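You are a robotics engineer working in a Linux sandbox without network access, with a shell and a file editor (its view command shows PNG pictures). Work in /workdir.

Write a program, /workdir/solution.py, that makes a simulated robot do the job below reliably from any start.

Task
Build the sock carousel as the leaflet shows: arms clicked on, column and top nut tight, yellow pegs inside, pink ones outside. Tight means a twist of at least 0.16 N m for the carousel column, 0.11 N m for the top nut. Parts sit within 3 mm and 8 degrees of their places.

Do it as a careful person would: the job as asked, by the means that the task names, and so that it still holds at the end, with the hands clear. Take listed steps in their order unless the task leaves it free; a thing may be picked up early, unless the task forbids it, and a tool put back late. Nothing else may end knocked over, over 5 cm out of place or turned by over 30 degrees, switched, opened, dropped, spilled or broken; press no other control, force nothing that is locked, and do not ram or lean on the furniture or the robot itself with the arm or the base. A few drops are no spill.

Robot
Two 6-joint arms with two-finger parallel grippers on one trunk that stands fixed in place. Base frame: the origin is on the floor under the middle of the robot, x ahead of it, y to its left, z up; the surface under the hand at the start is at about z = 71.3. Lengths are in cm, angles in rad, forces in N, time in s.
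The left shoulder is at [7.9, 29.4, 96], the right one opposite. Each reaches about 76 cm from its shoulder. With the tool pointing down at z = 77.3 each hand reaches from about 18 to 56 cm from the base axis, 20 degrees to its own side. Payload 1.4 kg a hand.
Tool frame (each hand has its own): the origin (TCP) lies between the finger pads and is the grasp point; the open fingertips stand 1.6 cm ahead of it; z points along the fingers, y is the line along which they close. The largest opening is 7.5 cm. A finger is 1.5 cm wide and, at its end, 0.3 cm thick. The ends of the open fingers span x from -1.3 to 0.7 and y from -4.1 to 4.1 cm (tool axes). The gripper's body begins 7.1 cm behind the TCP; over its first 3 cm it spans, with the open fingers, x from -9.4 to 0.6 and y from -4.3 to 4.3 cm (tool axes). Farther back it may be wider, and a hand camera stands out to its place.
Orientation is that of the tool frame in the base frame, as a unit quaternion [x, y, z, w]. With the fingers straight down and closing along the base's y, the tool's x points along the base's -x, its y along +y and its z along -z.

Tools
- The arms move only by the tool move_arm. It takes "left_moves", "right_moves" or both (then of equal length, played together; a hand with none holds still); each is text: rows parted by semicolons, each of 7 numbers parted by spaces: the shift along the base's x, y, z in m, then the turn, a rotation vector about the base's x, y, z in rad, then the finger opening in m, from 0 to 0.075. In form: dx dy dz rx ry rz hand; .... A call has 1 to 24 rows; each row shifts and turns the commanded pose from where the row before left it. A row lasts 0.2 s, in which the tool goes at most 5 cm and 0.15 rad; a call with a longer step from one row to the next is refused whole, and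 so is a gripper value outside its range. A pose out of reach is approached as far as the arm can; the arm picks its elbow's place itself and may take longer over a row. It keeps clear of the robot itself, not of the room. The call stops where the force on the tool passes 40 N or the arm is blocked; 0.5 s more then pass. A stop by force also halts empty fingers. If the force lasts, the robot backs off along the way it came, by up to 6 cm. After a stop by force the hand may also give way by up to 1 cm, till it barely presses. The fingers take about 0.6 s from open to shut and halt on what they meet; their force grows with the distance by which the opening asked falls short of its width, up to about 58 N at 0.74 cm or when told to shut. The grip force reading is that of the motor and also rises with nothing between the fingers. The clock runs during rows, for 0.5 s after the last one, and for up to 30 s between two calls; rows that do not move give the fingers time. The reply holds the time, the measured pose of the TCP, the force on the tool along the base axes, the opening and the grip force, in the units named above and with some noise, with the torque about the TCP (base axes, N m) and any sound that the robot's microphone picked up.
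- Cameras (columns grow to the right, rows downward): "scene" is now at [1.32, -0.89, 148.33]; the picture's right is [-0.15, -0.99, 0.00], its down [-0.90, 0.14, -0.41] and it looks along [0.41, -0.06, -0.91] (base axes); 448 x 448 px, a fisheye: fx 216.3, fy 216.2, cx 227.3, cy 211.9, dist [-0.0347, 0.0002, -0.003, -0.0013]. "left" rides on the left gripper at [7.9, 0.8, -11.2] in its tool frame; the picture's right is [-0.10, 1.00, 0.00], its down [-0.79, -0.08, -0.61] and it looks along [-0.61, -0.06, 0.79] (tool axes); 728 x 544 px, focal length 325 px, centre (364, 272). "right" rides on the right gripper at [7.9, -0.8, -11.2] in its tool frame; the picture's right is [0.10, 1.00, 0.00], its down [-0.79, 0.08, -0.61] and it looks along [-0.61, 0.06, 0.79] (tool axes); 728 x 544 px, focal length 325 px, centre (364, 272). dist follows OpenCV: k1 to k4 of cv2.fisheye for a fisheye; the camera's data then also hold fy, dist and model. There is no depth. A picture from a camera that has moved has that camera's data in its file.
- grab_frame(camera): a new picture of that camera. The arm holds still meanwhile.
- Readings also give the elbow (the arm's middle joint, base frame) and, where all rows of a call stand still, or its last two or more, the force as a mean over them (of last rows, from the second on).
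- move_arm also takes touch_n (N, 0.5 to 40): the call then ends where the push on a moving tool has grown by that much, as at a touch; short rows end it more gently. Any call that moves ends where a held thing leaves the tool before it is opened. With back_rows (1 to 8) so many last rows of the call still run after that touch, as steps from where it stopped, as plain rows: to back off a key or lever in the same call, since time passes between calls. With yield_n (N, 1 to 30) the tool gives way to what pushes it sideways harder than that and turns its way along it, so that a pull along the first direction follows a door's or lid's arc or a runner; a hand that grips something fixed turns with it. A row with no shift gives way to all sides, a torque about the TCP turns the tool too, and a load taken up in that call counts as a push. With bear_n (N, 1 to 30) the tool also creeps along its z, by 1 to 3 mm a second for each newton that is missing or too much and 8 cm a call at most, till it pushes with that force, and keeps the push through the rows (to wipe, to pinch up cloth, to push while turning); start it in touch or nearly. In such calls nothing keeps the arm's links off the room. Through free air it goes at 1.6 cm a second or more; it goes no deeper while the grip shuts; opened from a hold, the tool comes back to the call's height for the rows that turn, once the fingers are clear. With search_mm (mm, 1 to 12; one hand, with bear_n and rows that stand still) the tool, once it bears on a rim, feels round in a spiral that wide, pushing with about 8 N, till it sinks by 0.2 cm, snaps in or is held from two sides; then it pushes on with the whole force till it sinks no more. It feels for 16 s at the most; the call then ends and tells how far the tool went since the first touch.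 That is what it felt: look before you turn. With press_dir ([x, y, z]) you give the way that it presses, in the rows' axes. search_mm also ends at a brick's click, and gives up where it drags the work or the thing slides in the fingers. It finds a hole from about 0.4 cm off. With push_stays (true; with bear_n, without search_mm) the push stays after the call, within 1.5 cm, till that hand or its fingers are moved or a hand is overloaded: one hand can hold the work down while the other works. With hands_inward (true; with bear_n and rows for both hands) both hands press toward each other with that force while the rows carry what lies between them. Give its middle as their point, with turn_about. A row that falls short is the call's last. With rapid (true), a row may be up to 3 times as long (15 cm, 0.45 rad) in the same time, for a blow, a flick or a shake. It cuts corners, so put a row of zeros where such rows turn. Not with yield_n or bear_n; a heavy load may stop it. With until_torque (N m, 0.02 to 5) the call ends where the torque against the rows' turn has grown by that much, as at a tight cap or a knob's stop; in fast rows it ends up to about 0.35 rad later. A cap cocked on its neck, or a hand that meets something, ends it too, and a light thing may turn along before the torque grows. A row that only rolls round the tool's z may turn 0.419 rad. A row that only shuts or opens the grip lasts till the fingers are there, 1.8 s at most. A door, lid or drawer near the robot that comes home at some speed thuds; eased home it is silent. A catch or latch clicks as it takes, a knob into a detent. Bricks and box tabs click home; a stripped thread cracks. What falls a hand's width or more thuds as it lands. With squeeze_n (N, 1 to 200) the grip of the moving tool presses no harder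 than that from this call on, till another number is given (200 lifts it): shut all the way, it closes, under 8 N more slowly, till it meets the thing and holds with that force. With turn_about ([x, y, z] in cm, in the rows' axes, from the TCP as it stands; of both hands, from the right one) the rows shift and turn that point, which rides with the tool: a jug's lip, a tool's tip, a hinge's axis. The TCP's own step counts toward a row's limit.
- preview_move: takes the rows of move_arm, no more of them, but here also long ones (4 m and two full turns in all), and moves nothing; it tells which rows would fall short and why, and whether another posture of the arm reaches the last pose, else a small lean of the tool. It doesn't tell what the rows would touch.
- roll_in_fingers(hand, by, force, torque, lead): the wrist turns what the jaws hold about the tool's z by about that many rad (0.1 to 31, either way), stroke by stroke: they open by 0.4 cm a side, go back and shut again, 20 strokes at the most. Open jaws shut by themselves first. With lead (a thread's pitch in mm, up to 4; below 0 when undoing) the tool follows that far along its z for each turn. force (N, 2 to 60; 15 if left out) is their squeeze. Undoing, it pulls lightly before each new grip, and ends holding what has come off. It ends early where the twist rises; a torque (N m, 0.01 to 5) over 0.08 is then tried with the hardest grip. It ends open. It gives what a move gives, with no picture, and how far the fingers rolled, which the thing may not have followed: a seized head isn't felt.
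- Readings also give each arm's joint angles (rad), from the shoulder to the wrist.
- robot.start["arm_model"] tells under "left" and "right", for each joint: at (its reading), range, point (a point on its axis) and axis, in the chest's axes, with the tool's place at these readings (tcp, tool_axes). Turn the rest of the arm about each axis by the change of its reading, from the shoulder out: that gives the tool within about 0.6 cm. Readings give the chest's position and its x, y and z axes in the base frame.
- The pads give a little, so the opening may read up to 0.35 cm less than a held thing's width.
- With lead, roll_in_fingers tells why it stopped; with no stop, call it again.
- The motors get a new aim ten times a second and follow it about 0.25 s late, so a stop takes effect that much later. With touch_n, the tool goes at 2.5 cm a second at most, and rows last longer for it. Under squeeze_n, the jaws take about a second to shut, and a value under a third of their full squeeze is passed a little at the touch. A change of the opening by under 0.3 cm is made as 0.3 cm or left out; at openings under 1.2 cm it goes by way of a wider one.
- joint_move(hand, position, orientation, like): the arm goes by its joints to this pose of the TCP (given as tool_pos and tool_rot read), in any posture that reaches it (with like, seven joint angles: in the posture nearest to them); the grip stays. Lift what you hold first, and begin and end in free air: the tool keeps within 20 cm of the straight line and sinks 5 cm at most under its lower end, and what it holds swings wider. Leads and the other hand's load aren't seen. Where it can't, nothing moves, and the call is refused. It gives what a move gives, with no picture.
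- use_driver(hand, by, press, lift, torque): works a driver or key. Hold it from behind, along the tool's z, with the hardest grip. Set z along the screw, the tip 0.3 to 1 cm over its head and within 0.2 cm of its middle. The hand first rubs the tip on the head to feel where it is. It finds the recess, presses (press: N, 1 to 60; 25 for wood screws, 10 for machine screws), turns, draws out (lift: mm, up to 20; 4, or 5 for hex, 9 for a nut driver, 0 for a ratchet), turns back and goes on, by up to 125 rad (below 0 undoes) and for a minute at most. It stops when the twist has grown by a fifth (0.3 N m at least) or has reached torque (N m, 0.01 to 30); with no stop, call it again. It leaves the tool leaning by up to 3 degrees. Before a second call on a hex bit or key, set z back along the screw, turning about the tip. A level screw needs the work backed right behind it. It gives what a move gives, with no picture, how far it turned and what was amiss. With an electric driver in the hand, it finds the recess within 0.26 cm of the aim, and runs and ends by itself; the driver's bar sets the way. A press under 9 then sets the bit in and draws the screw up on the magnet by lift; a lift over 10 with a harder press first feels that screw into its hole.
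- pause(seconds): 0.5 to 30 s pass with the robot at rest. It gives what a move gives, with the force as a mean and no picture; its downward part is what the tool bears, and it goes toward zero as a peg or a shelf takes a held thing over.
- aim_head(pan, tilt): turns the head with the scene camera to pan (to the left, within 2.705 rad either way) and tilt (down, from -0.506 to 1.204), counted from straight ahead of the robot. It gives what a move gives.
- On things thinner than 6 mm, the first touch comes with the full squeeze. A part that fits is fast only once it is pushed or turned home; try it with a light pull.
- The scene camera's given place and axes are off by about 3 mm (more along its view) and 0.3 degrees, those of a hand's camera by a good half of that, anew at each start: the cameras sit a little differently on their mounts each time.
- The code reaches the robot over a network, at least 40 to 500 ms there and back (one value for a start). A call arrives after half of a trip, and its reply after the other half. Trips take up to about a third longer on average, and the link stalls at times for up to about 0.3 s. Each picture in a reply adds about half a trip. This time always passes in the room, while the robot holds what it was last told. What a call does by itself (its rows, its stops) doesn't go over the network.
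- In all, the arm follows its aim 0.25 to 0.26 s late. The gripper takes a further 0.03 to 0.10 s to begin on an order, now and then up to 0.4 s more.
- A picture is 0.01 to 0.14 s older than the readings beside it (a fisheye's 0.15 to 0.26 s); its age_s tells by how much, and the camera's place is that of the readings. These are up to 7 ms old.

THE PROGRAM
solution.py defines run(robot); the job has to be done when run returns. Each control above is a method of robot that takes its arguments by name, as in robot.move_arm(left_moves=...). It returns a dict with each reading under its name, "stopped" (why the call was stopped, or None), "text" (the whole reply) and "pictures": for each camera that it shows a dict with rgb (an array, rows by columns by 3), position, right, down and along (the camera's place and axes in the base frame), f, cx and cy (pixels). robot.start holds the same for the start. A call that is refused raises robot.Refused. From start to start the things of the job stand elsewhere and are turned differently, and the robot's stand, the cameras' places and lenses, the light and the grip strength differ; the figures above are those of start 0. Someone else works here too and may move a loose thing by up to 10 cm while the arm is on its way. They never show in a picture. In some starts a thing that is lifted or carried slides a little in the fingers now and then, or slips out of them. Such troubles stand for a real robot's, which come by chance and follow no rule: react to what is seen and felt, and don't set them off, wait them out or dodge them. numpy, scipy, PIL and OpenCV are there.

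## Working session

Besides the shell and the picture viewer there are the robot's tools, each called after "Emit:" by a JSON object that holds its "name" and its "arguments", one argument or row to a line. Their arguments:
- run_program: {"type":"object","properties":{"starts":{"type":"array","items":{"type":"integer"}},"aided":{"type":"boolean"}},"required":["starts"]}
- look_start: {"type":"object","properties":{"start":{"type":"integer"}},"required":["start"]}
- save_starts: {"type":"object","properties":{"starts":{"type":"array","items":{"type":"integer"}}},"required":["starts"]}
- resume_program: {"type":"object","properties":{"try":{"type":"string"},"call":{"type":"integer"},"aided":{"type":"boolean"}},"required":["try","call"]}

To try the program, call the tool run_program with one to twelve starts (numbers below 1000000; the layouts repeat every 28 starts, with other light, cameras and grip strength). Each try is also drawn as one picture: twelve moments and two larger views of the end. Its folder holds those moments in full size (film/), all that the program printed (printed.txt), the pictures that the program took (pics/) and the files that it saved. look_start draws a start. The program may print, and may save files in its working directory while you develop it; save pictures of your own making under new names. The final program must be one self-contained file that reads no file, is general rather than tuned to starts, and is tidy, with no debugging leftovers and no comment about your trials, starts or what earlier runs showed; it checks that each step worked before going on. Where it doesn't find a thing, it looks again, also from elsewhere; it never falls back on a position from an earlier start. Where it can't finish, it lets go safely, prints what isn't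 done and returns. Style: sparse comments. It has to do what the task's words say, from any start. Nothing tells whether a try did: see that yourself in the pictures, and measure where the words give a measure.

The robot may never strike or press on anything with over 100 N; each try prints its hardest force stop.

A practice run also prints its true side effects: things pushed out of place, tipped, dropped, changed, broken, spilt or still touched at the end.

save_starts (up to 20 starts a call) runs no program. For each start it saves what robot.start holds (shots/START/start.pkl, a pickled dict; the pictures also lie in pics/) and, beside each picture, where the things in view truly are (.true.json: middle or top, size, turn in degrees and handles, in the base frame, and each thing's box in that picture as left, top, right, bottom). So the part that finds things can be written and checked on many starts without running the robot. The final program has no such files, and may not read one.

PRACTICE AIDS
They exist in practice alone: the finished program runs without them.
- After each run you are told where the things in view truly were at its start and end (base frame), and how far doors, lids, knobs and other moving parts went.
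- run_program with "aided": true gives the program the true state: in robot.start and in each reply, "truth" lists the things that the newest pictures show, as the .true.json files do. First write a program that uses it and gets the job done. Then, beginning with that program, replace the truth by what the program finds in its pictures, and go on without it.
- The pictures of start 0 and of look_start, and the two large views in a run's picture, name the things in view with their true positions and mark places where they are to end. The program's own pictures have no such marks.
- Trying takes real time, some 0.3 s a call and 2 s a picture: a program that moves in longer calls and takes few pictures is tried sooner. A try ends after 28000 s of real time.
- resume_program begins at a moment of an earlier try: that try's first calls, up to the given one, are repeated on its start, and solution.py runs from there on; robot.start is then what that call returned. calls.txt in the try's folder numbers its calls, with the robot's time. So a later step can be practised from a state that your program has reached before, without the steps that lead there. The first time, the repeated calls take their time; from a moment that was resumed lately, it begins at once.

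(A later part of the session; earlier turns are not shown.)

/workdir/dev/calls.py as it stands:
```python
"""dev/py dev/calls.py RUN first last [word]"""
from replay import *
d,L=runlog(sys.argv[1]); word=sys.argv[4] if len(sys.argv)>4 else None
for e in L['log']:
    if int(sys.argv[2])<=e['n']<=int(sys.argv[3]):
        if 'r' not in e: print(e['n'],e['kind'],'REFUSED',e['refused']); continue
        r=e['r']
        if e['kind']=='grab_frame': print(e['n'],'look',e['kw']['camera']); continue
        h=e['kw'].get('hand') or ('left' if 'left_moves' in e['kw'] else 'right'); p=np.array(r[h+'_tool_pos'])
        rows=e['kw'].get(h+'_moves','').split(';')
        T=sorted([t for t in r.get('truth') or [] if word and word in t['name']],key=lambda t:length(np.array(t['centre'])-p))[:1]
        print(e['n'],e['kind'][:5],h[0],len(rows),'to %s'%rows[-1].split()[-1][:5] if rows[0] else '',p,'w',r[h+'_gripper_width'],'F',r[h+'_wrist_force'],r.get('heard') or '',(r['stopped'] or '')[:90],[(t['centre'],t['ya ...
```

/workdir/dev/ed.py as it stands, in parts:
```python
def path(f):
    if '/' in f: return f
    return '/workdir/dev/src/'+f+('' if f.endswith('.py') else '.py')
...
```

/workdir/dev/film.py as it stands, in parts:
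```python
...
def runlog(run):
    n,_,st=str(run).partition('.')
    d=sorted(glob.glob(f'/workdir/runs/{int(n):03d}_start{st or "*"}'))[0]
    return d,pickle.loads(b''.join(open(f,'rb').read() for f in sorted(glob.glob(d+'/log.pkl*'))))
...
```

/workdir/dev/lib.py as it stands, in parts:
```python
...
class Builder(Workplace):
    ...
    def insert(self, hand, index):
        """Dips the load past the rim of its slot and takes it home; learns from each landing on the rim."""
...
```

```bash
cd /workdir && cat dev/src/b_shapes.py; sed -n 150,330p dev/src/d_arm.py
```

```text
# ---------------------------------------------------------------- the parts

def ring(radius, z, sides=32):
    return radius * outward(np.arange(sides) * 2 * PI / sides) + z * Z


def oblong(half_x, half_y, z, x=0.0, y=0.0):
    return np.array([[x + a * half_x, y + b * half_y, z] for a, b in ((1, -1), (1, 1), (-1, 1), (-1, -1))])


class Shape:
    """Convex solids, each lofted through level outlines, with the edges that a picture can show."""

    def __init__(self):
        self.solids, self.planes, self.holes, self.edge_list, self.colour = [], [], [], [], None

    def solid(self, *levels, creases=(), outline=True):
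        levels = np.array(levels)
        following = np.roll(levels, -1, 1)
        sides = unit(np.cross(following[:-1] - levels[:-1], levels[1:] - levels[:-1]))
        top = np.tile(Z, (1, levels.shape[1], 1))
        faces = np.concatenate([-top, sides, top])
        for i, k in np.ndindex(levels.shape[:2]):
            if outline or i in creases:
                self.edge_list.append((levels[i, k], following[i, k], faces[i, k], faces[i + 1, k], i in creases))
            if outline and i + 1 < len(levels):
                self.edge_list.append((levels[i, k], levels[i + 1, k], sides[i, k - 1], sides[i, k], False))
        self.solids.append(levels.reshape(-1, 3))
        self.planes.append((np.vstack([sides.reshape(-1, 3), -Z, Z]),
                            np.r_[(sides * levels[:-1]).sum(2).ravel(), -levels[0, 0, 2], levels[-1, 0, 2]]))
        return self.finish()

    def hole(self, rim, facing=Z):
        self.holes.append((rim, facing))
        self.edge_list += [(a, b, facing, facing, True) for a, b in zip(rim, np.roll(rim, -1, 0))]
        return self.finish()

    def add(self, other, frame):
        turn, at = frame[:3, :3], frame[:3, 3]
        self.solids += [carry(frame, solid) for solid in other.solids]
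        self.planes += [(normals @ turn.T, offsets + normals @ turn.T @ at) for normals, offsets in other.planes]
        self.edge_list += [(turn @ a + at, turn @ b + at, turn @ face_a, turn @ face_b, crease)
                           for a, b, face_a, face_b, crease in other.edge_list]
        return self.finish()

    def finish(self):
        self.start, self.end, self.face_a, self.face_b, self.crease = map(np.array, zip(*self.edge_list))
        self.corners = np.vstack(self.solids)
        self.middle = (self.corners.min(0) + self.corners.max(0)) / 2
        self.radius = length(self.corners - self.middle).max()
        return self

    def hides(self, points, eye, margin=-0.01):
        hidden = np.zeros(len(points), bool)
        for normals, offsets in self.planes:
            slope = (eye - points) @ normals.T + 1e-12
            reach = (offsets + margin - points @ normals.T) / slope
            hidden |= np.where(slope < 0, reach, 0).max(1) < np.where(slope > 0, reach, 1).min(1)
        return hidden

    def edges(self, eye, step):
        """Points on the edges seen from eye, with the edges' directions."""
        sight = eye - (self.start + self.end) / 2
        a, b = (sight * self.face_a).sum(1) > 0, (sight * self.face_b).sum(1) > 0
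        shown = np.flatnonzero((a != b) | (self.crease & a & b))
        span = self.end[shown] - self.start[shown]
        count = np.maximum(1, np.round(length(span) / step - 1)).astype(int)
        index = np.repeat(np.arange(len(shown)), count)
        share = (np.arange(len(index)) - (np.cumsum(count) - count)[index] + 1) / (count[index] + 1)
        points = self.start[shown][index] + span[index] * share[:, None]
        free = ~self.hides(points, eye)
        return points[free], unit(span)[index][free], np.minimum(1, length(span) / count / step)[index][free]

    def on_table(self, frame):
        return shifted(frame, (TABLE - carry(frame, self.corners)[:, 2].min()) * Z)


FOOT_TOP, STUD_TOP = 2.2, 3.6
COLLAR_TOP, SPINDLE_TOP, COLUMN_TOP = 8.5, 10.75, 11.9
HUB_TOP, PIN_TOP, PIN_RADIUS = 1.2, 2.1, 1.95
ARM_TOP, ARM_END, PIN_HOLE = 1.0, 4.9, -4.05
PEG_HOLES = {'yellow': 0.0, 'pink': 3.7}
PEG_NECK, PEG_TOP = 4.0, 5.3
NUT_TOP = 2.0
BLOCK_FLOOR = 0.6


def foot_shape():
    return (Shape().solid(ring(6.6, 0, 64), ring(6.6, 1.18, 64), ring(6.4, 1.38, 64), ring(2, FOOT_TOP, 64))
            .solid(ring(0.38, FOOT_TOP, 12), ring(0.38, STUD_TOP - 0.1, 12), ring(0.28, STUD_TOP, 12)))


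def column_shape():
    return (Shape().solid(ring(1.7, 0), ring(1.7, 0.5), ring(1.31, 0.9))
            .solid(ring(1.31, 0.9), ring(1.3, 7.87))
            .solid(ring(1.6, 7.87), ring(1.6, COLLAR_TOP))
            .solid(ring(0.5, COLLAR_TOP, 16), ring(0.5, SPINDLE_TOP - 0.2, 16), ring(0.33, SPINDLE_TOP, 16))
            .solid(ring(0.28, SPINDLE_TOP, 12), ring(0.28, COLUMN_TOP, 12)))


def pins_shape(shape, shown):
    for x, y, _ in ring(PIN_RADIUS, 0, 4):
        shape.solid(oblong(0.4, 0.4, HUB_TOP, x, y), oblong(0.4, 0.4, PIN_TOP - 0.1, x, y),
                    oblong(0.3, 0.3, PIN_TOP, x, y), creases=[1] * shown, outline=shown)
    return shape


def disc_shape():
    return (Shape().solid(ring(2.84, 0, 48), ring(2.9, 0.06, 48), ring(2.9, HUB_TOP - 0.06, 48), ring(2.84, HUB_TOP, 48))
            .hole(ring(0.53, HUB_TOP, 16)).hole(ring(0.53, 0, 16), -Z))


def arm_shape():
    shape = Shape().solid(oblong(ARM_END, 0.9, 0), oblong(ARM_END, 0.9, ARM_TOP), creases=[1], outline=False)
    shape.hole(oblong(0.43, 0.43, ARM_TOP, PIN_HOLE))
    for x in PEG_HOLES.values():
        shape.hole(oblong(0.66, 0.46, ARM_TOP, x))
    return shape


def nut_shape():
    return (Shape().solid(ring(2.56, 0, 48), ring(2.6, 0.04, 48), ring(2.6, 0.37, 48), ring(2.56, 0.41, 48))
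            .solid(ring(1.5, 0.41), ring(1.5, NUT_TOP - 0.2), ring(1.32, NUT_TOP)))


def rounded_box(half, radius, z):
    """The level outlines of a box with rounded edges whose middle is at height z."""
    polar, around = np.radians(np.mgrid[15:180:30, 15:360:30])
    ball = np.sin(polar)[..., None] * outward(around) - np.cos(polar)[..., None] * Z
    return radius * ball + np.sign(ball) * np.subtract(half, radius) + z * Z


def peg_shape():
    return (Shape().solid(oblong(0.26, 0.37, 0), oblong(0.59, 0.38, 0.66), oblong(0.59, 0.38, PEG_NECK + 0.02))
            .solid(*rounded_box((1.0, 0.7, 0.65), 0.21, (PEG_NECK + PEG_TOP) / 2)))


@dataclass(eq=False)
class Kind:
    """fold: its symmetry about z. rests: the ways it lies on a table, each with the yaws to try and a handicap.
    perches: rough tilts in which it may lie on, or lean against, something else."""
    name: str
    colour: str
    count: int
    shape: Shape
    fold: int
    rests: list
    perches: np.ndarray = ()

    def __post_init__(self):
        self.shape.colour = self.colour

    def like(self, frame, model):
        """The same pose, turned by the part's symmetry to lie nearest to model."""
        local = frame[:3, :3].T @ model[:3, :3]
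        angle = np.arctan2(local[1, 0] - local[0, 1], local[0, 0] + local[1, 1])
        return frame @ about(Z, angle - wrap(angle, 2 * PI / self.fold) if self.fold else angle)


def yaws(count, span):
    return np.arange(count) * span / count


UPRIGHT = np.eye(4)
PEG_RESTS = [(UPRIGHT, yaws(12, PI), 0), (about(X, PI / 2 - 0.07), yaws(24, 2 * PI), 0.04),
             (about(Y, PI / 2 - 0.115), yaws(24, 2 * PI), 0.06)]
PEG_PERCHES = [about(axis, tilt) for axis in (X, Y) for tilt in (0.4, 0.8, 1.15, 1.5, 1.9)]
FOOT = Kind('foot', 'teal', 1, foot_shape(), 0, [(UPRIGHT, [0], 0)])
COLUMN = Kind('column', 'white', 1, column_shape(), 0,
              [(about(Y, PI / 2 + 0.01), yaws(36, 2 * PI), 0), (UPRIGHT, [0], 0)], about(Y, [1.33, 1.58, 1.83]))
HUB = Kind('hub', 'teal', 1, pins_shape(disc_shape(), False), 0, [(UPRIGHT, [0], 0)], [UPRIGHT])
DISC, PINS = disc_shape(), pins_shape(Shape(), True)
ARM_RESTS = [(UPRIGHT, yaws(48, 2 * PI), 0)] + [(about(X, tilt), yaws(24, PI) + turn, 0.05)
                                                for tilt in (-PI / 2, PI / 2) for turn in (0, PI)]
ARM = Kind('arm', 'white', 4, arm_shape(), 1, ARM_RESTS, about(Y, [-0.22, 0, 0.22]))
NUT = Kind('nut', 'teal', 1, nut_shape(), 0, [(UPRIGHT, [0], 0)], [UPRIGHT])
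PEGS = {colour: Kind(colour + ' peg', colour, 4, peg_shape(), 2, PEG_RESTS, PEG_PERCHES) for colour in PEG_HOLES}
BLOCK = Kind('peg block', 'wood', 1, Shape().solid(oblong(4.5, 9, 0), oblong(4.5, 9, 2.4), creases=[1]), 2,
             [(UPRIGHT, yaws(30, PI), 0)])
KINDS = [FOOT, COLUMN, HUB, ARM, NUT, *PEGS.values(), BLOCK]



def measurement(picture, sighting, part):
    axes, result = both(picture.camera[:3, :3]), sighting.fit
    spread = np.linalg.inv(result.information + stiffness([3, 3, 3, 0.6, 0.6, 0.6]))
    frame = part.kind.like(nudge(result.frame, spread @ result.pull), part.frame)
    floor = np.diag(np.square([0.02, 0.02, 0.004 * picture.depth(part.middle), 0.01, 0.01, 0.01]))
    return part, inverse(picture.camera) @ frame, np.linalg.inv(axes.T @ spread @ axes + floor)


class Map:
    """The loose things on the table. Seeing them from many postures also reveals the arms' errors."""

    def __init__(self, room, arms):
        self.room, self.arms, self.parts, self.views, self.clock = room, arms, [], [], 0

    def of(self, kind):
        return [part for part in self.parts if part.kind is kind]

    def sure(self, kind):
        return [part for part in self.of(kind) if part.looks and part.merit > 0.5]

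    def put(self, kind, frame, merit, old=None):
        self.parts = [part for part in self.parts if part is not old] + [Part(kind, frame, merit, looks=1, rest=frame)]

    def prune(self, loose):
        """Drops doubles, and doubtful parts beyond the number of their kind that is loose."""
        ranked, self.parts = sorted(self.parts, key=lambda part: -part.merit), []
        for part in ranked:
            spare = len(self.sure(part.kind)) >= loose(part.kind) and part.merit < 0.7
            if not spare and not any(part.overlaps(other) for other in self.parts):
                self.parts.append(part)

    def common_shift(self, sightings, slack):
        offers = [(part.middle - point(s.frame, s.kind.shape.middle), k)
                  for k, s in enumerate(sightings) for part in self.of(s.kind)]
        offers = [(shift * (X + Y), k) for shift, k in offers if length(shift) < max(5 * slack, 2)]

        def support(shift):
            near = [(k, length(other - shift)) for other, k in offers]
            return sum(max(np.exp(-d * d / 2) for j, d in near if j == k) for k in {k for k, _ in near})
        return max([np.zeros(3)] + [shift for shift, _ in offers], key=lambda s: support(s) - 0.1 * length(s))

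    def absorb(self, picture, sightings, slack):
        self.clock += 1
        shift, news = self.common_shift(sightings, slack), []
        for sighting in sightings:
            frame, kind = shifted(sighting.frame, shift), sighting.kind
            middle = point(frame, kind.shape.middle)
            depth, sight = picture.depth(middle), unit(middle - picture.eye)
            merit = sighting.score * min(1, sighting.seen + 0.1) * min(1, 25 / depth, abs(sight[2]) / 0.45) ** 0.5
            if kind is COLUMN and self.outvoted(frame, sighting.vote, slack + 0.02 * depth):
                continue
            same = [part for part in self.of(kind)
                    if part.seen_at < self.clock and self.agrees(part, frame, slack + 0.02 * depth, sight)]
            sighting.part = min(same, key=lambda other: length(other.middle - middle), default=None)
            if sighting.part:
                sighting.part.merit, sighting.part.seen_at = max(sighting.part.merit, merit), self.clock
                sighting.part.votes += sighting.vote
                if sighting.score > 0.8 and slack < 0.5 and picture.view.arm and not sighting.perched:
                    sighting.part.rest, sighting.part.perched = kind.like(frame, sighting.part.frame), False
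            else:
                news.append((sighting, Part(kind, frame, merit, self.clock, rest=frame, votes=sighting.vote, perched=sighting.perched)))
        if slack <= 0.5:
            self.parts = [part for part in self.parts if part.seen_at == self.clock
                          or not self.is_gone(picture, replace(part, frame=shifted(part.frame, -shift)))]
        for sighting, part in news:
            rivals = [other for other in self.parts if self.clash(picture, part, other, slack)]
            sure = sighting.score > 0.75 and sighting.seen > 0.8 and part.merit > 0.6
            if all(other.seen_at < self.clock and (sure or part.merit > 0.9 * other.merit) for other in rivals):
                self.parts = [other for other in self.parts if other not in rivals] + [part]
                sighting.part = part
        for sighting in sightings:
            if sighting.part:
                sighting.part.looks += picture.view.arm is not None
                if sighting.score > 0.65 and (picture.view.arm is not None or sighting.kind not in PEGS.values()):
                    picture.view.notes.append(measurement(picture, sighting, sighting.part))
        if picture.view.notes:
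            self.views.append(picture.view)

    def outvoted(self, frame, vote, slack):
        """Whether a column is known to lie the other way round; if this vote tips the scale, that one is dropped."""
        for part in self.of(COLUMN):
            if self.agrees(part, frame @ END_FOR_END, slack):
                part.votes, part.seen_at = part.votes - vote, self.clock
                if part.votes >= 0:
                    return True
                self.parts.remove(part)
        return False

    def clash(self, picture, new, old, slack):
        """Whether the two would stand in each other's place, or are drawn from the same patch of the picture."""
        if length(new.middle - old.middle) > new.kind.shape.radius + old.kind.shape.radius + 3:
            return False
        if new.overlaps(old):
            return True
        if new.kind.colour != old.kind.colour or old.seen_at == self.clock:
            return False
        a, b = (picture.draw(part.kind.shape, part.frame) for part in (new, old))
        return (a & b).sum() > 0.4 * min(a.sum(), b.sum()) or length(new.middle - old.middle) < 1.2 + 0.7 * slack

    @staticmethod
    def agrees(part, frame, slack, sight=np.zeros(3)):
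        kind = part.kind
        step = gap(kind.like(frame, part.frame), part.frame)
        step[:3] -= 0.75 * (step[:3] @ sight) * sight
        return (length(step[3:]) < 0.15 + 0.5 / kind.shape.radius
                and length(step[:3]) < 0.2 + 1.2 * slack + (part.looks < 2))

    @staticmethod
    def is_gone(picture, part):
        shape = part.kind.shape
        if not 2 + shape.radius < picture.depth(part.middle) < 45:
            return False
        body = picture.draw(shape, part.frame)
        shown = body & picture.free
        return (shown.sum() > max(60, 0.4 * body.sum()) and picture.masks['table'][shown].mean() > 0.6
                and picture.masks[part.kind.colour][shown].mean() < 0.3)

    def adjust(self, rounds=3):
        """Least squares over the arms' errors and the parts' poses, with each camera's own jitter folded in."""
        parts = list({note[0]: None for view in self.views for note in view.notes})
        size = len(ERROR_SPREAD)
        slots = {arm: size * k + np.arange(size) for k, arm in enumerate(self.arms)}
        slots.update({part: size * len(self.arms) + 6 * k + np.arange(6) for k, part in enumerate(parts)})
        total = size * len(self.arms) + 6 * len(parts)
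        for _ in range(rounds):
            normal, pull = np.zeros((total, total)), np.zeros(total)

            def add(index, rows, weight, miss):
                normal[np.ix_(index, index)] += rows.T @ weight @ rows
                pull[index] -= rows.T @ weight @ miss
            for arm in self.arms:
                add(slots[arm], np.eye(size), np.diag(ERROR_SPREAD ** -2.0), arm.errors - USUAL_ERRORS)
            for part in parts:
                give = 50 if part.perched else 1 if part.upright else 5
                add(slots[part], np.eye(6), stiffness([30, 30, 0.02 * give, 0.005 * give, 0.005 * give, 3]),
                    gap(part.frame, part.rest))
            for view, camera, slopes in self.cameras():
                count = len(view.notes)
                frames = np.array([note[0].frame for note in view.notes])
                miss = gap(inverse(camera) @ frames, np.array([note[1] for note in view.notes])).ravel()
                axes = both(camera[:3, :3]).T
                by_camera = -(axes @ lever(frames[:, :3, 3] - camera[:3, 3])).reshape(-1, 6)
                jitter = stiffness([0.06] * 3 + [0.0025] * 3 if view.arm else [0.4, 0.4, 0.7] + [0.006] * 3)
                trust = np.ones(count)
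                for _ in range(3):
                    weight = np.zeros((count, 6, count, 6))
                    for k, note in enumerate(view.notes):
                        weight[k, :, k] = trust[k] * note[2]
                    weight = weight.reshape(6 * count, -1)
                    gain = np.linalg.solve(jitter + by_camera.T @ weight @ by_camera, by_camera.T @ weight)
                    rest = (miss - by_camera @ gain @ miss).reshape(-1, 6)
                    trust = np.array([1 / (1 + r @ note[2] @ r / 15) for r, note in zip(rest, view.notes)])
                rows, index = np.kron(np.eye(count), axes), np.concatenate([slots[note[0]] for note in view.notes])
                if view.arm:
                    rows, index = np.c_[rows, by_camera @ slopes], np.r_[index, slots[view.arm]]
                add(index, rows, weight - weight @ by_camera @ gain, miss)
            step = np.linalg.solve(normal, pull)
            for arm in self.arms:
                arm.errors = arm.errors + step[slots[arm]]
            for part in parts:
                part.frame = nudge(part.frame, step[slots[part]])

    def cameras(self):
        for arm in [None] + self.arms:
            views = [view for view in self.views if view.arm is arm]
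            if arm is None:
                yield from ((view, view.camera, None) for view in views)
            elif views:
                trials = arm.errors + np.vstack([np.zeros(len(ERROR_SPREAD)), 1e-5 * np.eye(len(ERROR_SPREAD))])
                joints, gears = (np.array([[getattr(view, key)] for view in views]) for key in ('joints', 'gears'))
                cameras = arm.camera(joints, gears, trials)
                slopes = np.swapaxes(gap(cameras[:, 1:], cameras[:, :1]), 1, 2) / 1e-5
                yield from zip(views, cameras[:, 0], slopes)
```

```bash
cd /workdir && grep -n "def judge" -A95 dev/src/c_vision.py; sed -n 118,150p dev/src/d_arm.py
```

```text
342:def judge(picture, kind, guess, handicap, slack, perched=False):
343-    """Fits and scores a guess; one that is perched may take any height and tilt."""
344-    guess, give = match_holes(picture, guess) if kind is ARM and guess[2, 2] > 0.5 else guess, slack + 2 * perched
345-    prior = stiffness([1 + perched, 1 + perched, 0.03 + give, *[0.005 + give / 12] * 2, 0.3])
346-    result = fit([picture], kind.shape, guess, prior, reaches=(7, 6) * perched + (5, 4, 3, 2, 2))
347-    seen, inside, outside, ground = coverage(picture, kind, result.frame)
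348-    score = (inside - outside + result.met) / 2 - handicap - max(0, 0.25 - ground) * 2 - max(0, 0.7 - seen)
349-    score -= 0.03 * ((result.frame[2, 3] - guess[2, 3]) / (0.1 + give)) ** 2
350-    score -= 0.2 * perched * max(0, TABLE - 0.5 - carry(result.frame, kind.shape.corners)[:, 2].min())
351-    vote = 0.0
352-    if kind is COLUMN and guess[2, 2] < 0.5:
353-        vote = spindle_sign(picture, result.frame) - spindle_sign(picture, result.frame @ END_FOR_END)
354-    middle = point(result.frame, kind.shape.middle)
355-    place = picture.cast(picture.project(middle), point(guess, kind.shape.middle)[2])
356-    frame = about(Z, gap(result.frame, guess)[5]) @ guess
357-    frame = result.frame if perched else shifted(frame, place - point(frame, kind.shape.middle))
358-    return Sighting(kind, frame, result, score + 0.1 * min(vote, 0), seen, vote, perched)
359-
360-
361-def detect(picture, room, slack, kinds, strays):
362-    """The parts that rest on the table in a picture whose camera is known to within slack; strays may also be perched."""
363-    sightings = []
364-    for colour in dict.fromkeys(kind.colour for kind in kinds):
365-        mask = picture.masks[colour] & picture.free
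366-        if colour == 'white':
367-            mask &= ~picture.draw(LEAFLET, room.leaflet)
368-        mask = grow(grow(grow(mask, 1), -2), 1)
369-        evidence = np.float32(mask) + 0.45 * (~picture.free | picture.masks['pink'] | picture.masks['yellow']) * ~mask
370-        evidence = cv2.GaussianBlur(np.float32(evidence), (0, 0), 0.7)
371-        for _ in range(3):
372-            count, labels, boxes, centres = cv2.connectedComponentsWithStats(np.uint8(mask))
373-            for k in range(1, count):
374-                area, blob, options = boxes[k, 4], labels == k, []
375-                if area < 50 or not room.holds(picture.cast(centres[k], TABLE + 1), -1.5 - 2 * slack):
376-                    continue
377-                for perched, kind in [(False, kind) for kind in kinds] + [(True, kind) for kind in strays]:
378-                    if kind.colour == colour and not (perched and any(option.score > 0.8 for option in options)):
379-                        for guess, handicap in guesses(picture, kind, evidence, centres[k], boxes[k, 2:4].max() / 2, area, perched):
380-                            options.append(judge(picture, kind, guess, handicap, slack, perched))
381-                            if kind is ARM and not perched and (slack > 0.5 or max(one.score for one in options) > 0.88):
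382-                                break
383-                best = max((one for one in options if not one.perched or min(one.seen, one.fit.met) > 0.72),
384-                           key=lambda option: option.score, default=None)
385-                if best and best.score > 0.5 and room.holds(best.frame[:3, 3], -0.5 - 2 * slack):
386-                    sightings.append(best)
387-                    taken = grow(picture.draw(best.kind.shape, best.fit.frame), 3)
388-                    evidence[taken] = np.minimum(evidence[taken], 0.3)
389-                    blob &= taken
390-                mask &= ~blob
391-            mask = grow(grow(mask, -2), 2)
392-    return sightings
393-
394-
395-# ---------------------------------------------------------------- the room
396-
397-def plan_view(shot, scale=6):
398-    """The fisheye's picture as a pinhole would take it that looks straight down."""
399-    fisheye = camera_pose(shot)
400-    eye = fisheye[:3, 3]
401-    xs, ys = np.meshgrid(np.arange(125, -5, -1 / scale), np.arange(70, -100, -1 / scale), indexing='ij')
402-    local = (np.dstack([xs, ys, np.full_like(xs, TABLE)]) - eye) @ fisheye[:3, :3]
403-    off_axis = np.arctan2(length(local[..., :2]), local[..., 2])
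404-    bent = off_axis * (1 + sum(k * off_axis ** (2 * i + 2) for i, k in enumerate(shot['dist'])))
405-    at = np.float32(unit(local[..., :2]) * bent[..., None] * [shot['f'], shot['fy']]
406-                    + [shot['cx'] - 0.5, shot['cy'] - 0.5])
407-    rgb = cv2.remap(shot['rgb'], at[..., 0], at[..., 1], cv2.INTER_CUBIC)
408-    camera = pose(eye)
409-    camera[:3, :3] = np.array([-Y, -X, -Z]).T
410-    colours = shot['rgb'].reshape(-1, 3).astype(float)
411-    grey = np.median(colours[colours.mean(1) > np.percentile(colours.mean(1), 70)], 0)
412-    return Picture(rgb, camera, scale * (eye[2] - TABLE), ((70 - eye[1]) * scale, (125 - eye[0]) * scale), grey)
413-
414-
415-LEAFLET_HALF, LEAFLET_DEPTH, LEAFLET_TOP = 21.0, 19.3, 26.5
416-LEAFLET = Shape().solid(oblong(10, LEAFLET_HALF + 0.4, 0, 9.8), oblong(0.5, LEAFLET_HALF + 0.4, LEAFLET_TOP, LEAFLET_DEPTH))
417-
418-
419-class Room:
420-    """The table, with x toward the wall behind it, and the leaflet that leans on that wall, from its front edge."""
421-
422-    def __init__(self, plan):
423-        blue = cv2.blur(np.float32(plan.masks['table'] | plan.masks['teal']), (9, 9)) > 0.5
424-        count, labels, boxes, _ = cv2.connectedComponentsWithStats(np.uint8(grow(grow(blue, -5), 5)))
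425-        if count < 2:
426-            raise Trouble('the table is not in view')
427-        rows, columns = np.nonzero(labels[::2, ::2] == 1 + boxes[1:, 4].argmax())
428-        rays = np.c_[(2 * np.c_[columns, rows] - plan.centre) / plan.focal, np.ones(len(rows))]
429-        points = plan.eye + rays @ plan.camera[:3, :3].T * (plan.eye[2] - TABLE)
430-        middle, sides, turn = cv2.minAreaRect(np.float32(points[:, :2]))
431-        self.table = pose([*middle, TABLE], wrap(np.radians(turn) + PI / 2 * (sides[0] > sides[1]), PI) * Z)
432-        self.low, self.high = np.percentile(carry(inverse(self.table), points)[:, :2], [0.1, 99.9], 0)
433-        self.leaflet = self.find_leaflet(plan)
434-
435-    def find_leaflet(self, plan):
436-        def border(inset):
437-            rise = np.array([1, 0, LEAFLET_TOP / LEAFLET_DEPTH])
    frame: np.ndarray
    merit: float = 0.0
    seen_at: int = 0
    looks: int = 0
    rest: np.ndarray = None
    votes: float = 1.0
    perched: bool = False

    @property
    def middle(self):
        return point(self.frame, self.kind.shape.middle)

    @property
    def upright(self):
        return self.frame[2, 2] > 0.97

    def overlaps(self, other):
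        if self.kind.colour != other.kind.colour and (BLOCK in (self.kind, other.kind) or self.perched or other.perched):
            return False
        outlines = [cv2.convexHull(np.float32(carry(p.frame, p.kind.shape.corners)[:, :2])) for p in (self, other)]
        return cv2.intersectConvexConvex(*outlines)[0] > 0.3 * min(map(cv2.contourArea, outlines))


@dataclass
class View:
    """What one picture told: (part, its pose seen from the camera, the information on that) for each part."""
    arm: Linkage
    joints: np.ndarray
    gears: np.ndarray
    camera: np.ndarray
    notes: list = field(default_factory=list)
```

```bash
cd /workdir && cat dev/src/f_hand.py; cat dev/replay.py | head -60
```

```text
# ---------------------------------------------------------------- moving a hand

FRICTION = np.array([0.0075, 0.019, 0.011, 0.0095, 0.0125, 0.0125])
STIFFNESS = np.array([70, 70, 60, 10, 10, 10])
PLAY = np.array([0.003, 0.003, 0.002, 0.002, 0.003, 0.003])
SCATTER = np.array([0.0018, 0.004, 0.0035, 0.003, 0.002, 0.0015])
SHOULDER = np.eye(6)[1]
JOINT_SETS = np.array(list(np.ndindex((2,) * 6)))[1:]


def jacobian(joints):
    """How each joint moves the tool, in cm and rad."""
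    frames = chain(joints)
    axes = np.stack([frame[..., :3, :3] @ axis for frame, axis in zip(frames, AXES)], -2)
    arms = np.stack([frames[-1][..., :3, 3] - frame[..., :3, 3] for frame in frames[:-1]], -2)
    return np.swapaxes(np.concatenate([np.cross(axes, arms), axes], -1), -1, -2)


def bend(joints, force):
    """The lead with which the soft joints make the tool press with this force."""
    return np.asarray(force) / 100 @ jacobian(joints)[..., :3, :] / STIFFNESS


@dataclass
class Load:
    """A part in the fingers; seat is its pose in the tool frame, taken is that pose as of the pick or the last slip."""
    kind: Kind
    seat: np.ndarray
    taken: np.ndarray
    width: float
    move: Move

    @property
    def points(self):
        return carry(self.seat, cloud(self.kind.shape, 0.8))


class Hand(Linkage):
    """One arm in motion. Its joints stop short of their aim, so the aim runs ahead by a lead for each direction."""

    def __init__(self, robot, name):
        super().__init__(name, robot.start)
        self.robot, self.told, self.anchored, self.heard = robot, WIDE, False, ''
        self.reading, self.gears = np.zeros(6), np.zeros(6)
        self.load, self.last_held, self.failures = None, np.full(3, -100.0), []
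        self.note(robot.start)
        self.aim = self.reading
        self.leads = self.usual_leads = np.array([-FRICTION, FRICTION])

    def note(self, reply):
        self.reply = reply
        self.heard += str(reply.get('heard') or '')
        self.read(self.from_reading(reply[self.name + '_joint angles']), read_pose(reply, self.name))
        self.width = reply[self.name + '_gripper_width']
        self.force = np.array(reply.get(self.name + '_mean force', reply[self.name + '_wrist_force']))
        self.torque = np.array(reply[self.name + '_torque'])
        if self.load:
            self.last_held = self.here[:3, 3]

    def read(self, joints, tool):
        """Joins the rounded readings of the joints and of the tool, and follows the play in the gears."""
        scale = np.array([1 / 0.006] * 3 + [1 / 0.0006] * 3)
        rows = np.vstack([jacobian(joints) * scale[:, None], np.eye(6) / 0.0006])
        joints = joints + np.linalg.lstsq(rows, np.r_[gap(tool, self.read_tool(joints)) * scale, np.zeros(6)], None)[0]
        self.gears, self.reading = (self.gears + (joints - self.reading) / PLAY).clip(-1, 1), joints

    @property
    def joints(self):
        return self.reading + self.errors[24:] * self.gears

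    @property
    def here(self):
        return self.tool(self.joints)

    def look(self):
        shot = self.robot.grab_frame(camera=self.name)['pictures'][self.name]
        self.read(self.reading, camera_pose(shot) @ inverse(self.mount))
        return self.develop(shot)

    def develop(self, shot):
        camera = self.here @ self.lens()
        grey = shot['rgb'][470:530, 280:460].reshape(-1, 3).mean(0)
        picture = Picture(shot['rgb'], camera, shot['f'], (shot['cx'] - 0.5, shot['cy'] - 0.5), grey)
        picture.view = View(self, self.reading, self.gears, camera)
        picture.cover_hand(self.here, self.width)
        return picture

    def send(self, aims, opening=None, **options):
        """Plays the aims as rows; tells whether all of them ran."""
        if np.isnan(aims).any():
            raise Trouble('the %s hand does not reach so far' % self.name)
        self.told = self.told if opening is None else min(opening, WIDE)
        while len(aims):
            stops = np.vstack([self.aim, aims])
            tools = self.read_tool(stops)
            steps = gap(tools[1:], tools[:-1]) / (3 if options.get('rapid') else 1)
            counts = np.maximum(length(steps[:, :3]) / 4.5, length(steps[:, 3:]) / 0.14).astype(int) + 2
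            aims = np.vstack([np.linspace(a, b, count)[1:] for a, b, count in zip(stops, stops[1:], counts)])
            batch, aims = np.vstack([self.aim, aims[:24]]), aims[24:]
            tools = self.read_tool(batch)
            rows = gap(tools[1:], tools[:-1]) * [0.01, 0.01, 0.01, 1, 1, 1]
            text = '; '.join(' '.join('%.6f' % value for value in (*row, self.told / 100)) for row in rows)
            self.aim = batch[-1]
            self.note(self.robot.move_arm(**{self.name + '_moves': text}, **options))
            if self.reply['stopped']:
                self.aim, self.anchored = self.reading, False
                return False
            if 'out of reach' in self.reply['text']:
                self.anchor()
        return True

    def lead_along(self, path, slack=0.0015):
        aims, aim, at = [], self.joints + (self.aim - self.joints).clip(*self.leads), self.joints
        for stop in path:
            moves = np.abs(stop - at) > slack
            aim = np.where(moves, stop + np.where(stop > at, self.leads[1], self.leads[0]), aim)
            at = np.where(moves, stop, at)
            aims.append(aim)
        return np.array(aims)

    def follow(self, path, push=0.0, opening=None, way=-Z, **options):
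        """Takes the tool along a path of joints, pressing along way with push; the fingers move first."""
        aims = np.clip(self.lead_along(path) + bend(path, push * way), self.low, self.high)
        if opening is not None and abs(min(opening, WIDE) - self.told) > 0.05:
            aims = np.vstack([self.aim, aims])
        return self.send(aims, opening, **options)

    def paced(self, start, end, pace):
        tools = self.read_tool(np.linspace(start, end, 9))
        steps = gap(tools[1:], tools[:-1])
        count = 8 * max(length(steps[:, :3]).max() / pace, length(steps[:, 3:]).max() / (0.03 * pace + 0.005))
        return np.linspace(start, end, int(count) + 2)[1:]

    def swing(self, *stops, pace=4.0, **options):
        stops = [self.joints, *stops]
        return self.follow(np.vstack([self.paced(a, b, pace) for a, b in zip(stops, stops[1:])]), **options)

    def line(self, target, pace):
        """Joints that take the tool straight toward target, as far as the arm reaches."""
        start = self.tool(self.joints)
        step = gap(target, start)
        count = int(max(length(step[:3]) / pace, length(step[3:]) / 0.12)) + 1
        path = self.joints_for(nudge(start, np.outer(np.arange(count + 1) / count, step)))
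        path = path[np.cumprod(self.leeway(path) > -0.02) > 0]
        return path[1:] if len(path) > 1 else self.joints[None]

    def slide(self, target, pace=1.5, **options):
        return self.follow(self.line(target, pace), **options)

    def lift(self, height, pace=1.5):
        """Straight up as far as the arm reaches, and the rest by the shoulder."""
        path = self.line(shifted(self.here, height * Z), pace)
        rest = (height + (self.here - self.tool(path[-1]))[2, 3]) / self.slopes(UPRIGHT)[2, 1]
        self.follow(np.vstack([path, self.paced(path[-1], path[-1] + rest * SHOULDER, pace)]))

    def stay(self, rows, opening=None, **options):
        return self.send(np.tile(self.aim, (rows, 1)), opening, **options)

    def relax(self):
        """Takes the strain off the joints, so that nothing springs when the fingers open."""
        self.send(np.tile(self.joints + self.leads.mean(0), (2, 1)))

    def step_to(self, goal, least=0.0015):
        """A short step in free air, from which the leads are learnt. No aim stays where its joint is about to slip."""
        start, goal = self.joints, goal.clip(self.low + FRICTION, self.high - FRICTION)
        aims = self.lead_along(np.vstack([self.paced(start, goal, 0.8), goal, goal]), least)
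        rest = goal + (aims[-1] - goal).clip(*(self.leads + np.outer([0.4, -0.4], FRICTION)))
        if not self.send(np.vstack([aims, rest]).clip(self.low, self.high)):
            raise Trouble('the %s hand has met something' % self.name)
        if 'out of reach' not in self.reply['text']:
            sent, moved = (np.outer([-1, 1], end - start) > least for end in (goal, self.joints))
            leads = self.leads + 0.6 * (goal - self.joints).clip(-0.01, 0.01) * sent
            self.leads = leads.clip(np.outer([-1.4, 0.6], FRICTION) - 0.007, np.outer([-0.6, 1.4], FRICTION) + 0.007)
            self.usual_leads = self.usual_leads + 0.12 * (self.leads - self.usual_leads) * (sent & moved)

    def settle(self, target, within=0.1, tries=4):
        goal = self.line(target, 2.0)[-1]
        for _ in range(tries):
            miss = gap(self.tool(goal), self.here)
            if length(miss[:3]) + 4 * length(miss[3:]) > within + 0.02:
                self.step_to(goal)

    def slopes(self, tip):
        """How each joint moves a frame that rides on the tool."""
        return lever(self.here[:3, :3] @ tip[:3, 3]) @ both(self.base(self.errors)[:3, :3]) @ jacobian(self.joints)

    def miss(self, tip, rim, hover, weights):
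        """How far tip is from hovering over rim so that the shoulder alone lowers it in, weighted along rim's axes."""
        way = self.slopes(tip)[:3, 1] / self.slopes(tip)[2, 1]
        weight = weights @ both(rim[:3, :3]).T
        weight[:, 2] -= weight[:, :2] @ way[:2] * bool(hover)
        return weight @ gap(shifted(rim, hover * way), self.here @ tip), weight @ self.slopes(tip)

    def trim(self, *aim, tries=4):
        """Takes out the miss with those joints that do it most exactly."""
        for _ in range(tries):
            miss, slopes = self.miss(*aim)
            if length(miss) < 0.8:
                break
            steps = np.linalg.pinv(slopes * JOINT_SETS[:, None]) @ miss
            left = ((steps @ slopes.T - miss) ** 2).sum(1) + JOINT_SETS @ (length(slopes.T) * SCATTER) ** 2
            self.step_to(self.joints + steps[left.argmin()], 1e-4)

    def dip(self, tip, depth):
        """Lowers tip by the shoulder alone."""
        self.follow(self.joints - np.outer([0.5, 1, 1], depth / self.slopes(tip)[2, 1] * SHOULDER))

    def land(self, target):
        """Lowers the tool through target step by step until the load bears on something; gives its height over target."""
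        for height in np.arange((self.here - target)[2, 3] - 0.3, -1.3, -0.3):
            before = self.here
            self.slide(shifted(target, height * Z))
            trace('   land', height, (self.here - target)[2, 3], self.force)
            if (before - self.here)[2, 3] < 0.12 and (self.here - target)[2, 3] > height + 0.35 * (height > 0.1):
                break
        self.relax()
        return (self.here - target)[2, 3]

    def points(self):
        return hand_points(self.width, self.load.points) if self.load else hand_points(self.width)

    def holds(self):
        return bool(self.load) and -0.5 < self.width - self.load.width < 0.35

    def check_load(self):
        if not self.holds():
            raise Trouble('the %s is not held properly' % self.load.kind.name)

    def anchor(self):
        """Makes the aim known again after the robot has moved it by itself."""
        tool = self.read_tool(self.reading)
        self.aim, self.anchored = self.reading, False
        with suppress(self.robot.Refused):
            self.note(self.robot.joint_move(hand=self.name, position=list(tool[:3, 3]), like=list(self.to_reading(self.aim)),
                                            orientation=list(Rotation.from_matrix(tool[:3, :3]).as_quat())))
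            self.anchored = True
"""from replay import *; W=replay('41', 'state path'): a robot that gives back the logged replies in their order"""
import sys,glob,os; sys.path.insert(0,'/workdir/dev')
import build
exec(build.source(['/workdir/dev/devrun.py','/workdir/dev/xlib.py','/tmp/x.py']))
QUIET=False
from film import runlog,shots,dec
class End(Exception): pass
class Fake:
    class Refused(Exception): pass
    def __init__(s,L,first=0): s.start=L['start']; s.L=[e for e in L['log'] if e['n']>first]; s.k=0
    def __getattr__(s,name):
        def f(**kw):
            if s.k>=len(s.L): raise End()
            e=s.L[s.k]; s.k+=1
            if e['kind']!=name: raise End('call %d: %s, logged %s'%(e['n'],name,e['kind']))
            if 'r' not in e: raise s.Refused(e['refused'])
            return undo(e)
        return f
def undo(e):
    r=dict(e['r'])
    if r.get('pictures'): r['pictures']={c:dec(p) for c,p in r['pictures'].items()}
    return r
def replay(run,path=None):
    d,L=runlog(run); os.makedirs('/tmp/rep',exist_ok=True); os.chdir('/tmp/rep')
    if path is None: W=WORK[0]=Builder(Logged(Fake(L))); return W
    if isinstance(path,int): path=d+'/state_%d.pkl'%path
    import re; return boot(Fake(L,int(re.findall(r'(\d+)\.pkl',path)[0])),path)[1]
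def at(run,path,call):
    """the state at path, with the hands as they were at call, and that call's picture"""
    W=replay(run,path); d,L=runlog(run); pic=None
    for e in L['log']:
        if W.robot.n<e['n']<=call and 'r' in e:
            r=undo(e)
            if e['kind']!='grab_frame':
                for h in W.hands: h.note(r)
            elif e['n']==call:
                c=e['kw']['camera']; h=W.hands[c=='right']; shot=r['pictures'][c]; W.robot.truth=r.get('truth')
                if c=='scene': return W,None,plan_view(shot)
                h.read(h.reading,camera_pose(shot)@inverse(h.mount)); return W,h,h.develop(shot)
def tile(ims,nc,name='/workdir/dev/a.png'):
    ims=list(ims)
    while len(ims)%nc: ims.append(0*ims[0])
    cv2.imwrite(name,np.vstack([np.hstack(ims[i:i+nc]) for i in range(0,len(ims),nc)]))
def masks(p):
    im=np.uint8(p.rgb[...,::-1]*0.5)
    for k,c in dict(table=(120,60,0),teal=(200,200,0),pink=(180,100,255),yellow=(0,220,220),wood=(30,90,160),white=(255,255,255)).items(): im[p.masks[k]]=c
    im[~p.free]//=3; return im
def play(run,st,last,loud=False):
    import io,contextlib
    W=replay(run,st); F=W.robot._r; F.L=[e for e in F.L if e['n']<=last]
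    with contextlib.redirect_stdout(sys.stdout if loud else io.StringIO()):
        try: W.build()
        except (End,Trouble) as e: err=e
    print(run,W.robot.n,err); return W
def texts(run,first,last):
    for e in runlog(run)[1]['log']:
        if first<=e['n']<=last and e['kind']!='grab_frame':
            if 'r' not in e: print(e['n'],e['refused']); continue
            h='right' if 'right_moves' in e['kw'] or e['kw'].get('hand')=='right' else 'left'
            print(e['n'],h[0],e['r'][h+'_joint angles'],' '.join(l for l in e['r']['text'].split('\n') if not l.startswith(('left_','right_','time','chest','head')))[:200])
```

```bash
cd /workdir && cat > /tmp/t.py <<'E'
import sys; sys.path.insert(0,'/workdir/dev')
from film import runlog
d,L=runlog('63.55')
last={}
for e in L['log']:
    r=e.get('r') or {}
    for t in r.get('truth') or []:
        if 'pink' in t['name']:
            pass
    T=sorted([tuple(round(x,1) for x in t['centre'])+(t['tilt'],) for t in r.get('truth') or [] if 'pink' in t['name']])
    for t in T:
        k=(round(t[0]/1.5),round(t[1]/1.5),round(t[2]))
        if k not in last: last[k]=1; print(e['n'],e['kind'],t)
    if r.get('heard'): print(e['n'],'heard',r['heard'])
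E
python3 /tmp/t.py; grep -n -i "floor" -r runs/063_start55/*.txt | head -3 | cut -c1-300
```

```text
1 joint_move (30.5, -4.8, 76.6, 0)
1 joint_move (43.5, -22.4, 76.6, 0)
1 joint_move (55.0, -21.3, 76.6, 0)
1 joint_move (65.9, -10.9, 76.6, 0)
166 heard thud
183 heard thud
196 move_arm (55.1, -21.3, 80.5, 0)
197 move_arm (49.9, -10.7, 85.0, 1)
198 move_arm (50.4, -13.1, 77.0, 85)
213 heard thud
470 move_arm (22.3, -11.8, 34.2, 104)
471 move_arm (-0.5, -35.4, 2.7, 176)
471 heard thud, thud, thud
```

```bash
cd /workdir && awk -F'[][]' '$2>=440 && $2<=480' runs/063_start55/trace.txt | cut -c1-220 | head -40; dev/py dev/calls.py 63.55 462 472 | cut -c1-200; ls runs/063_start55/ | head -30; ls runs/063_start55/film
```

```text
[441] search arm 3 4
[443] search arm 4 4
[443] move arm 14.64 left [0.] [0.] [0.] None [25.75  9.04 74.86]
[445] confirm arm 0.98 49.00 1.00 1.00 [ 0.13 -0.04  0.05  0.    0.   -0.  ] [-0.  0.  0.]
[447] drag from [-0.05  0.    0.02 -0.    0.    0.  ] [-0.2  0.3  1.5] [([25.4, 9.1, 74.9], -57.0, 90, 74.0)]
[448] drag to [ 3.87  1.35  0.1  -0.   -0.    0.  ] [-3.3  2.5  0.8] [3.76 1.37 0.  ]
[450] dragged [([27.9, 10.6, 74.9], -55.0, 90, 74.0)]
[450] CMP after edge arm truth [([36.7, -11.8, 74.5], 127.0, 0), ([41.7, 10.2, 74.5], -149.0, 0), ([27.9, 10.6, 74.9], -55.0, 90), ([38.0, -0.5, 74.5], 56.0, 0)] map [([38.5, -0.5, 74.4], 0, np.float64(1.0), False), ([37
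[450] move arm 15.10 left [0.] [0.] [0.] None [28.27 10.52 74.86]
[452] confirm arm 0.93 44.00 0.00 0.00 [-0.03  0.1  -0.   -0.01  0.01  0.  ] [ 0. -0. -0.]
[452] TROUBLE the arm is not where it was
[452] move arm 15.53 left [0.52] [0.14] [0.] None [28.12 10.88 74.9 ]
[454] confirm arm 0.97 50.00 0.95 0.20 [ 0.06 -0.26  0.01  0.   -0.   -0.  ] [-0.    0.01  0.01]
[454] TROUBLE the arm is not where it was
[454] move arm 13.75 left [0.] [0.] [0.] None [29.    9.37 74.86]
[456] confirm arm 0.96 51.00 0.98 1.00 [-0.64  1.08  0.15  0.01 -0.01  0.  ] [-0.  0.  0.]
[458] drag from [ 0.03  0.01 -0.06 -0.   -0.    0.  ] [-0.1  0.6  1.8] [([27.9, 10.6, 74.9], -55.0, 90, 74.0)]
[459] drag to [-1.86 -3.42  0.01  0.   -0.   -0.01] [-2.4  2.1  1.8] [-2.   -3.46  0.  ]
[461] dragged [([26.1, 9.3, 74.9], -65.0, 90, 74.0)]
[461] CMP after edge arm truth [([36.7, -11.8, 74.5], 127.0, 0), ([41.7, 10.2, 74.5], -149.0, 0), ([26.1, 9.3, 74.9], -65.0, 90), ([38.0, -0.5, 74.5], 56.0, 0)] map [([38.5, -0.5, 74.4], 0, np.float64(1.0), False), ([37.
[461] move arm 2.65 left [0.52] [0.14] [1.8] None [ 37.13 -11.8   74.49]
[463] confirm arm 0.98 117.00 1.00 0.87 [-0.17 -0.    0.05  0.    0.   -0.  ] [-0.01  0.01  0.01]
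[465] confirm arm 0.99 131.00 0.99 0.80 [ 0.06  0.04 -0.06 -0.    0.    0.  ] [ 0.05 -0.08 -0.06]
[466] pick miss [ 0.13 -0.1  -0.02  0.   -0.    0.  ]
[471] DROP arm [35.35 -0.44 84.53]
[479] search arm 4 4
[479] CMP after drop arm truth [([27.2, -5.1, 74.5], 111.0, 0), ([41.7, 10.2, 74.5], -149.0, 0), ([26.1, 9.3, 74.9], -65.0, 90), ([38.0, -0.5, 74.5], 56.0, 0)] map [([38.4, -0.4, 74.4], 0, np.float64(1.0), False), ([27.7
462 move_ l 10 to 0.037 [33.88 -6.66 80.03] w 3.7 F [0.6, 0.9, 1.2]   []
463 look left
464 move_ l 8 to 0.037 [35.32 -8.6  77.46] w 3.7 F [-2.5, 3.4, 0.9]   []
465 look left
466 move_ l 4 to 0.037 [35.96 -9.67 75.33] w 3.7 F [-2.9, 5.3, 1.5]   []
467 move_ l 1 to 0.000 [36.14 -9.89 75.42] w 1.68 F [-2.9, 4.2, 2.1]   []
468 move_ l 4 to 0.000 [ 35.9  -10.05  79.17] w 1.68 F [0.4, 0.4, -2.2]   []
469 move_ l 13 to 0.000 [35.57 -0.21 84.56] w 1.68 F [-1.7, -0.8, 0.7]   []
470 move_ l 2 to 0.026 [35.52 -0.24 84.66] w 2.58 F [1.4, 0.5, 0.9]   []
471 move_ l 1 to 0.000 [35.43 -0.22 84.69] w 0.0 F [0.1, 0.7, 0.6] thud, thud, thud  []
472 move_ l 2 to 0.030 [35.55 -0.24 84.66] w 3.0 F [2.0, -0.5, 0.3]   []
calls.txt
film
film.png
log.pkl.00
log.pkl.01
pics
printed.txt
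solution.py
state_116.pkl
state_130.pkl
state_153.pkl
state_170.pkl
state_186.pkl
state_201.pkl
state_216.pkl
state_234.pkl
state_251.pkl
state_264.pkl
state_277.pkl
state_295.pkl
state_339.pkl
state_357.pkl
state_400.pkl
state_43.pkl
state_432.pkl
state_450.pkl
state_461.pkl
state_479.pkl
state_73.pkl
state_94.pkl
00_0s.png
01_27s.png
02_84s.png
03_134s.png
04_187s.png
05_271s.png
06_423s.png
07_580s.png
08_697s.png
09_749s.png
10_894s.png
11_989s.png
```

```bash
cd /workdir && cp -r dev/src dev/src063 && grep -n "def lying_at" -A8 dev/src/*.py && grep -n "END_FOR_END =" dev/src/*.py && sed -n 1,106p dev/src/a_geom.py && cat dev/final.py
```

```text
dev/src/c_vision.py:270:def lying_at(kind, rest, yaw, place, lift=0.0):
dev/src/c_vision.py-271-    frame = kind.shape.on_table(about(Z, yaw) @ rest)
dev/src/c_vision.py-272-    return shifted(frame, (place - point(frame, kind.shape.middle)) * (X + Y) + lift * Z)
dev/src/c_vision.py-273-
dev/src/c_vision.py-274-
dev/src/c_vision.py-275-def in_block(picture, place):
dev/src/c_vision.py-276-    return any(shape is BLOCK.shape and (np.abs(point(inverse(frame), place)) < shape.corners.max(0) - 0.9)[:2].all()
dev/src/c_vision.py-277-               for shape, frame, _ in picture.covers)
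dev/src/c_vision.py-278-
dev/src/c_vision.py:304:END_FOR_END = pose(COLLAR_TOP * Z, PI * X)
"""Builds the sock carousel: column, hub, four arms, top nut, yellow pegs inside, pink pegs outside.

Lengths are in cm and angles in rad. A pose is a 4 x 4 matrix in the base frame.
"""
import copy
from contextlib import suppress
from dataclasses import dataclass, field, replace
from itertools import product

import cv2
import numpy as np
from scipy.spatial.transform import Rotation

PI = np.pi
X, Y, Z = np.eye(3)
TABLE = 74.0


# ---------------------------------------------------------------- geometry

def spin(vector):
    vector = np.asarray(vector, float)
    return Rotation.from_rotvec(vector.reshape(-1, 3)).as_matrix().reshape(vector.shape[:-1] + (3, 3))


def angles(matrix):
    return Rotation.from_matrix(matrix.reshape(-1, 3, 3)).as_rotvec().reshape(matrix.shape[:-1])


def pose(at=(0, 0, 0), turn=(0, 0, 0)):
    out = np.zeros(np.broadcast_shapes(np.shape(at), np.shape(turn))[:-1] + (4, 4))
    out[..., :3, :3], out[..., :3, 3], out[..., 3, 3] = spin(turn), at, 1
    return out


def about(axis, angle):
    return pose(turn=np.multiply.outer(angle, axis))


def inverse(frame):
    return np.linalg.inv(frame)


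def carry(frame, points):
    return points @ np.swapaxes(frame[..., :3, :3], -1, -2) + frame[..., None, :3, 3]


def point(frame, local):
    return frame[..., :3, :3] @ np.asarray(local, float) + frame[..., :3, 3]


def nudge(frame, step):
    """Shifts a pose and turns it about its own origin, both along the base axes."""
    step = np.asarray(step, float)
    out = pose(frame[..., :3, 3] + step[..., :3], step[..., 3:])
    out[..., :3, :3] = out[..., :3, :3] @ frame[..., :3, :3]
    return out


def shifted(frame, shift):
    return pose(shift) @ frame


def gap(frame, origin):
    """The step that nudges origin into frame."""
    turn = frame[..., :3, :3] @ np.swapaxes(origin[..., :3, :3], -1, -2)
    return np.concatenate([frame[..., :3, 3] - origin[..., :3, 3], angles(turn)], -1)


def length(vector):
    return np.linalg.norm(vector, axis=-1)


def unit(vector):
    return vector / (length(vector)[..., None] + 1e-12)


def skew(vector):
    return np.swapaxes(np.cross(vector[..., None, :], np.eye(3)), -1, -2)


def lever(arm):
    """Takes a step about one point to the same step about the point that lies arm away."""
    out = np.tile(np.eye(6), arm.shape[:-1] + (1, 1))
    out[..., :3, 3:] = -skew(arm)
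    return out


def both(rotation):
    out = np.zeros(rotation.shape[:-2] + (6, 6))
    out[..., :3, :3] = out[..., 3:, 3:] = rotation
    return out


def heading(vector):
    return np.arctan2(vector[..., 1], vector[..., 0])


def wrap(angle, period=2 * PI):
    return (angle + period / 2) % period - period / 2


def outward(angle):
    return np.stack([np.cos(angle), np.sin(angle), np.zeros_like(angle)], -1)


import ast,sys; sys.path.insert(0,'/workdir/dev')
import build
src=build.source().rstrip()+'\n'+open('/workdir/dev/final_main.py').read(); lines=src.split('\n'); drop=set()
for node in ast.walk(ast.parse(src)):
    if isinstance(node,ast.Expr) and isinstance(node.value,ast.Call) and getattr(node.value.func,'id','') in ('trace','debug','checkpoint') \
       or isinstance(node,ast.Assign) and ast.unparse(node.targets[0]).startswith('LAST'):
        drop|=set(range(node.lineno-1,node.end_lineno))
out='\n'.join(l for i,l in enumerate(lines) if i not in drop)
while '\n\n\n\n' in out: out=out.replace('\n\n\n\n','\n\n\n')
open(sys.argv[1] if len(sys.argv)>1 else '/workdir/solution.py','w').write(out.rstrip()+'\n')
```

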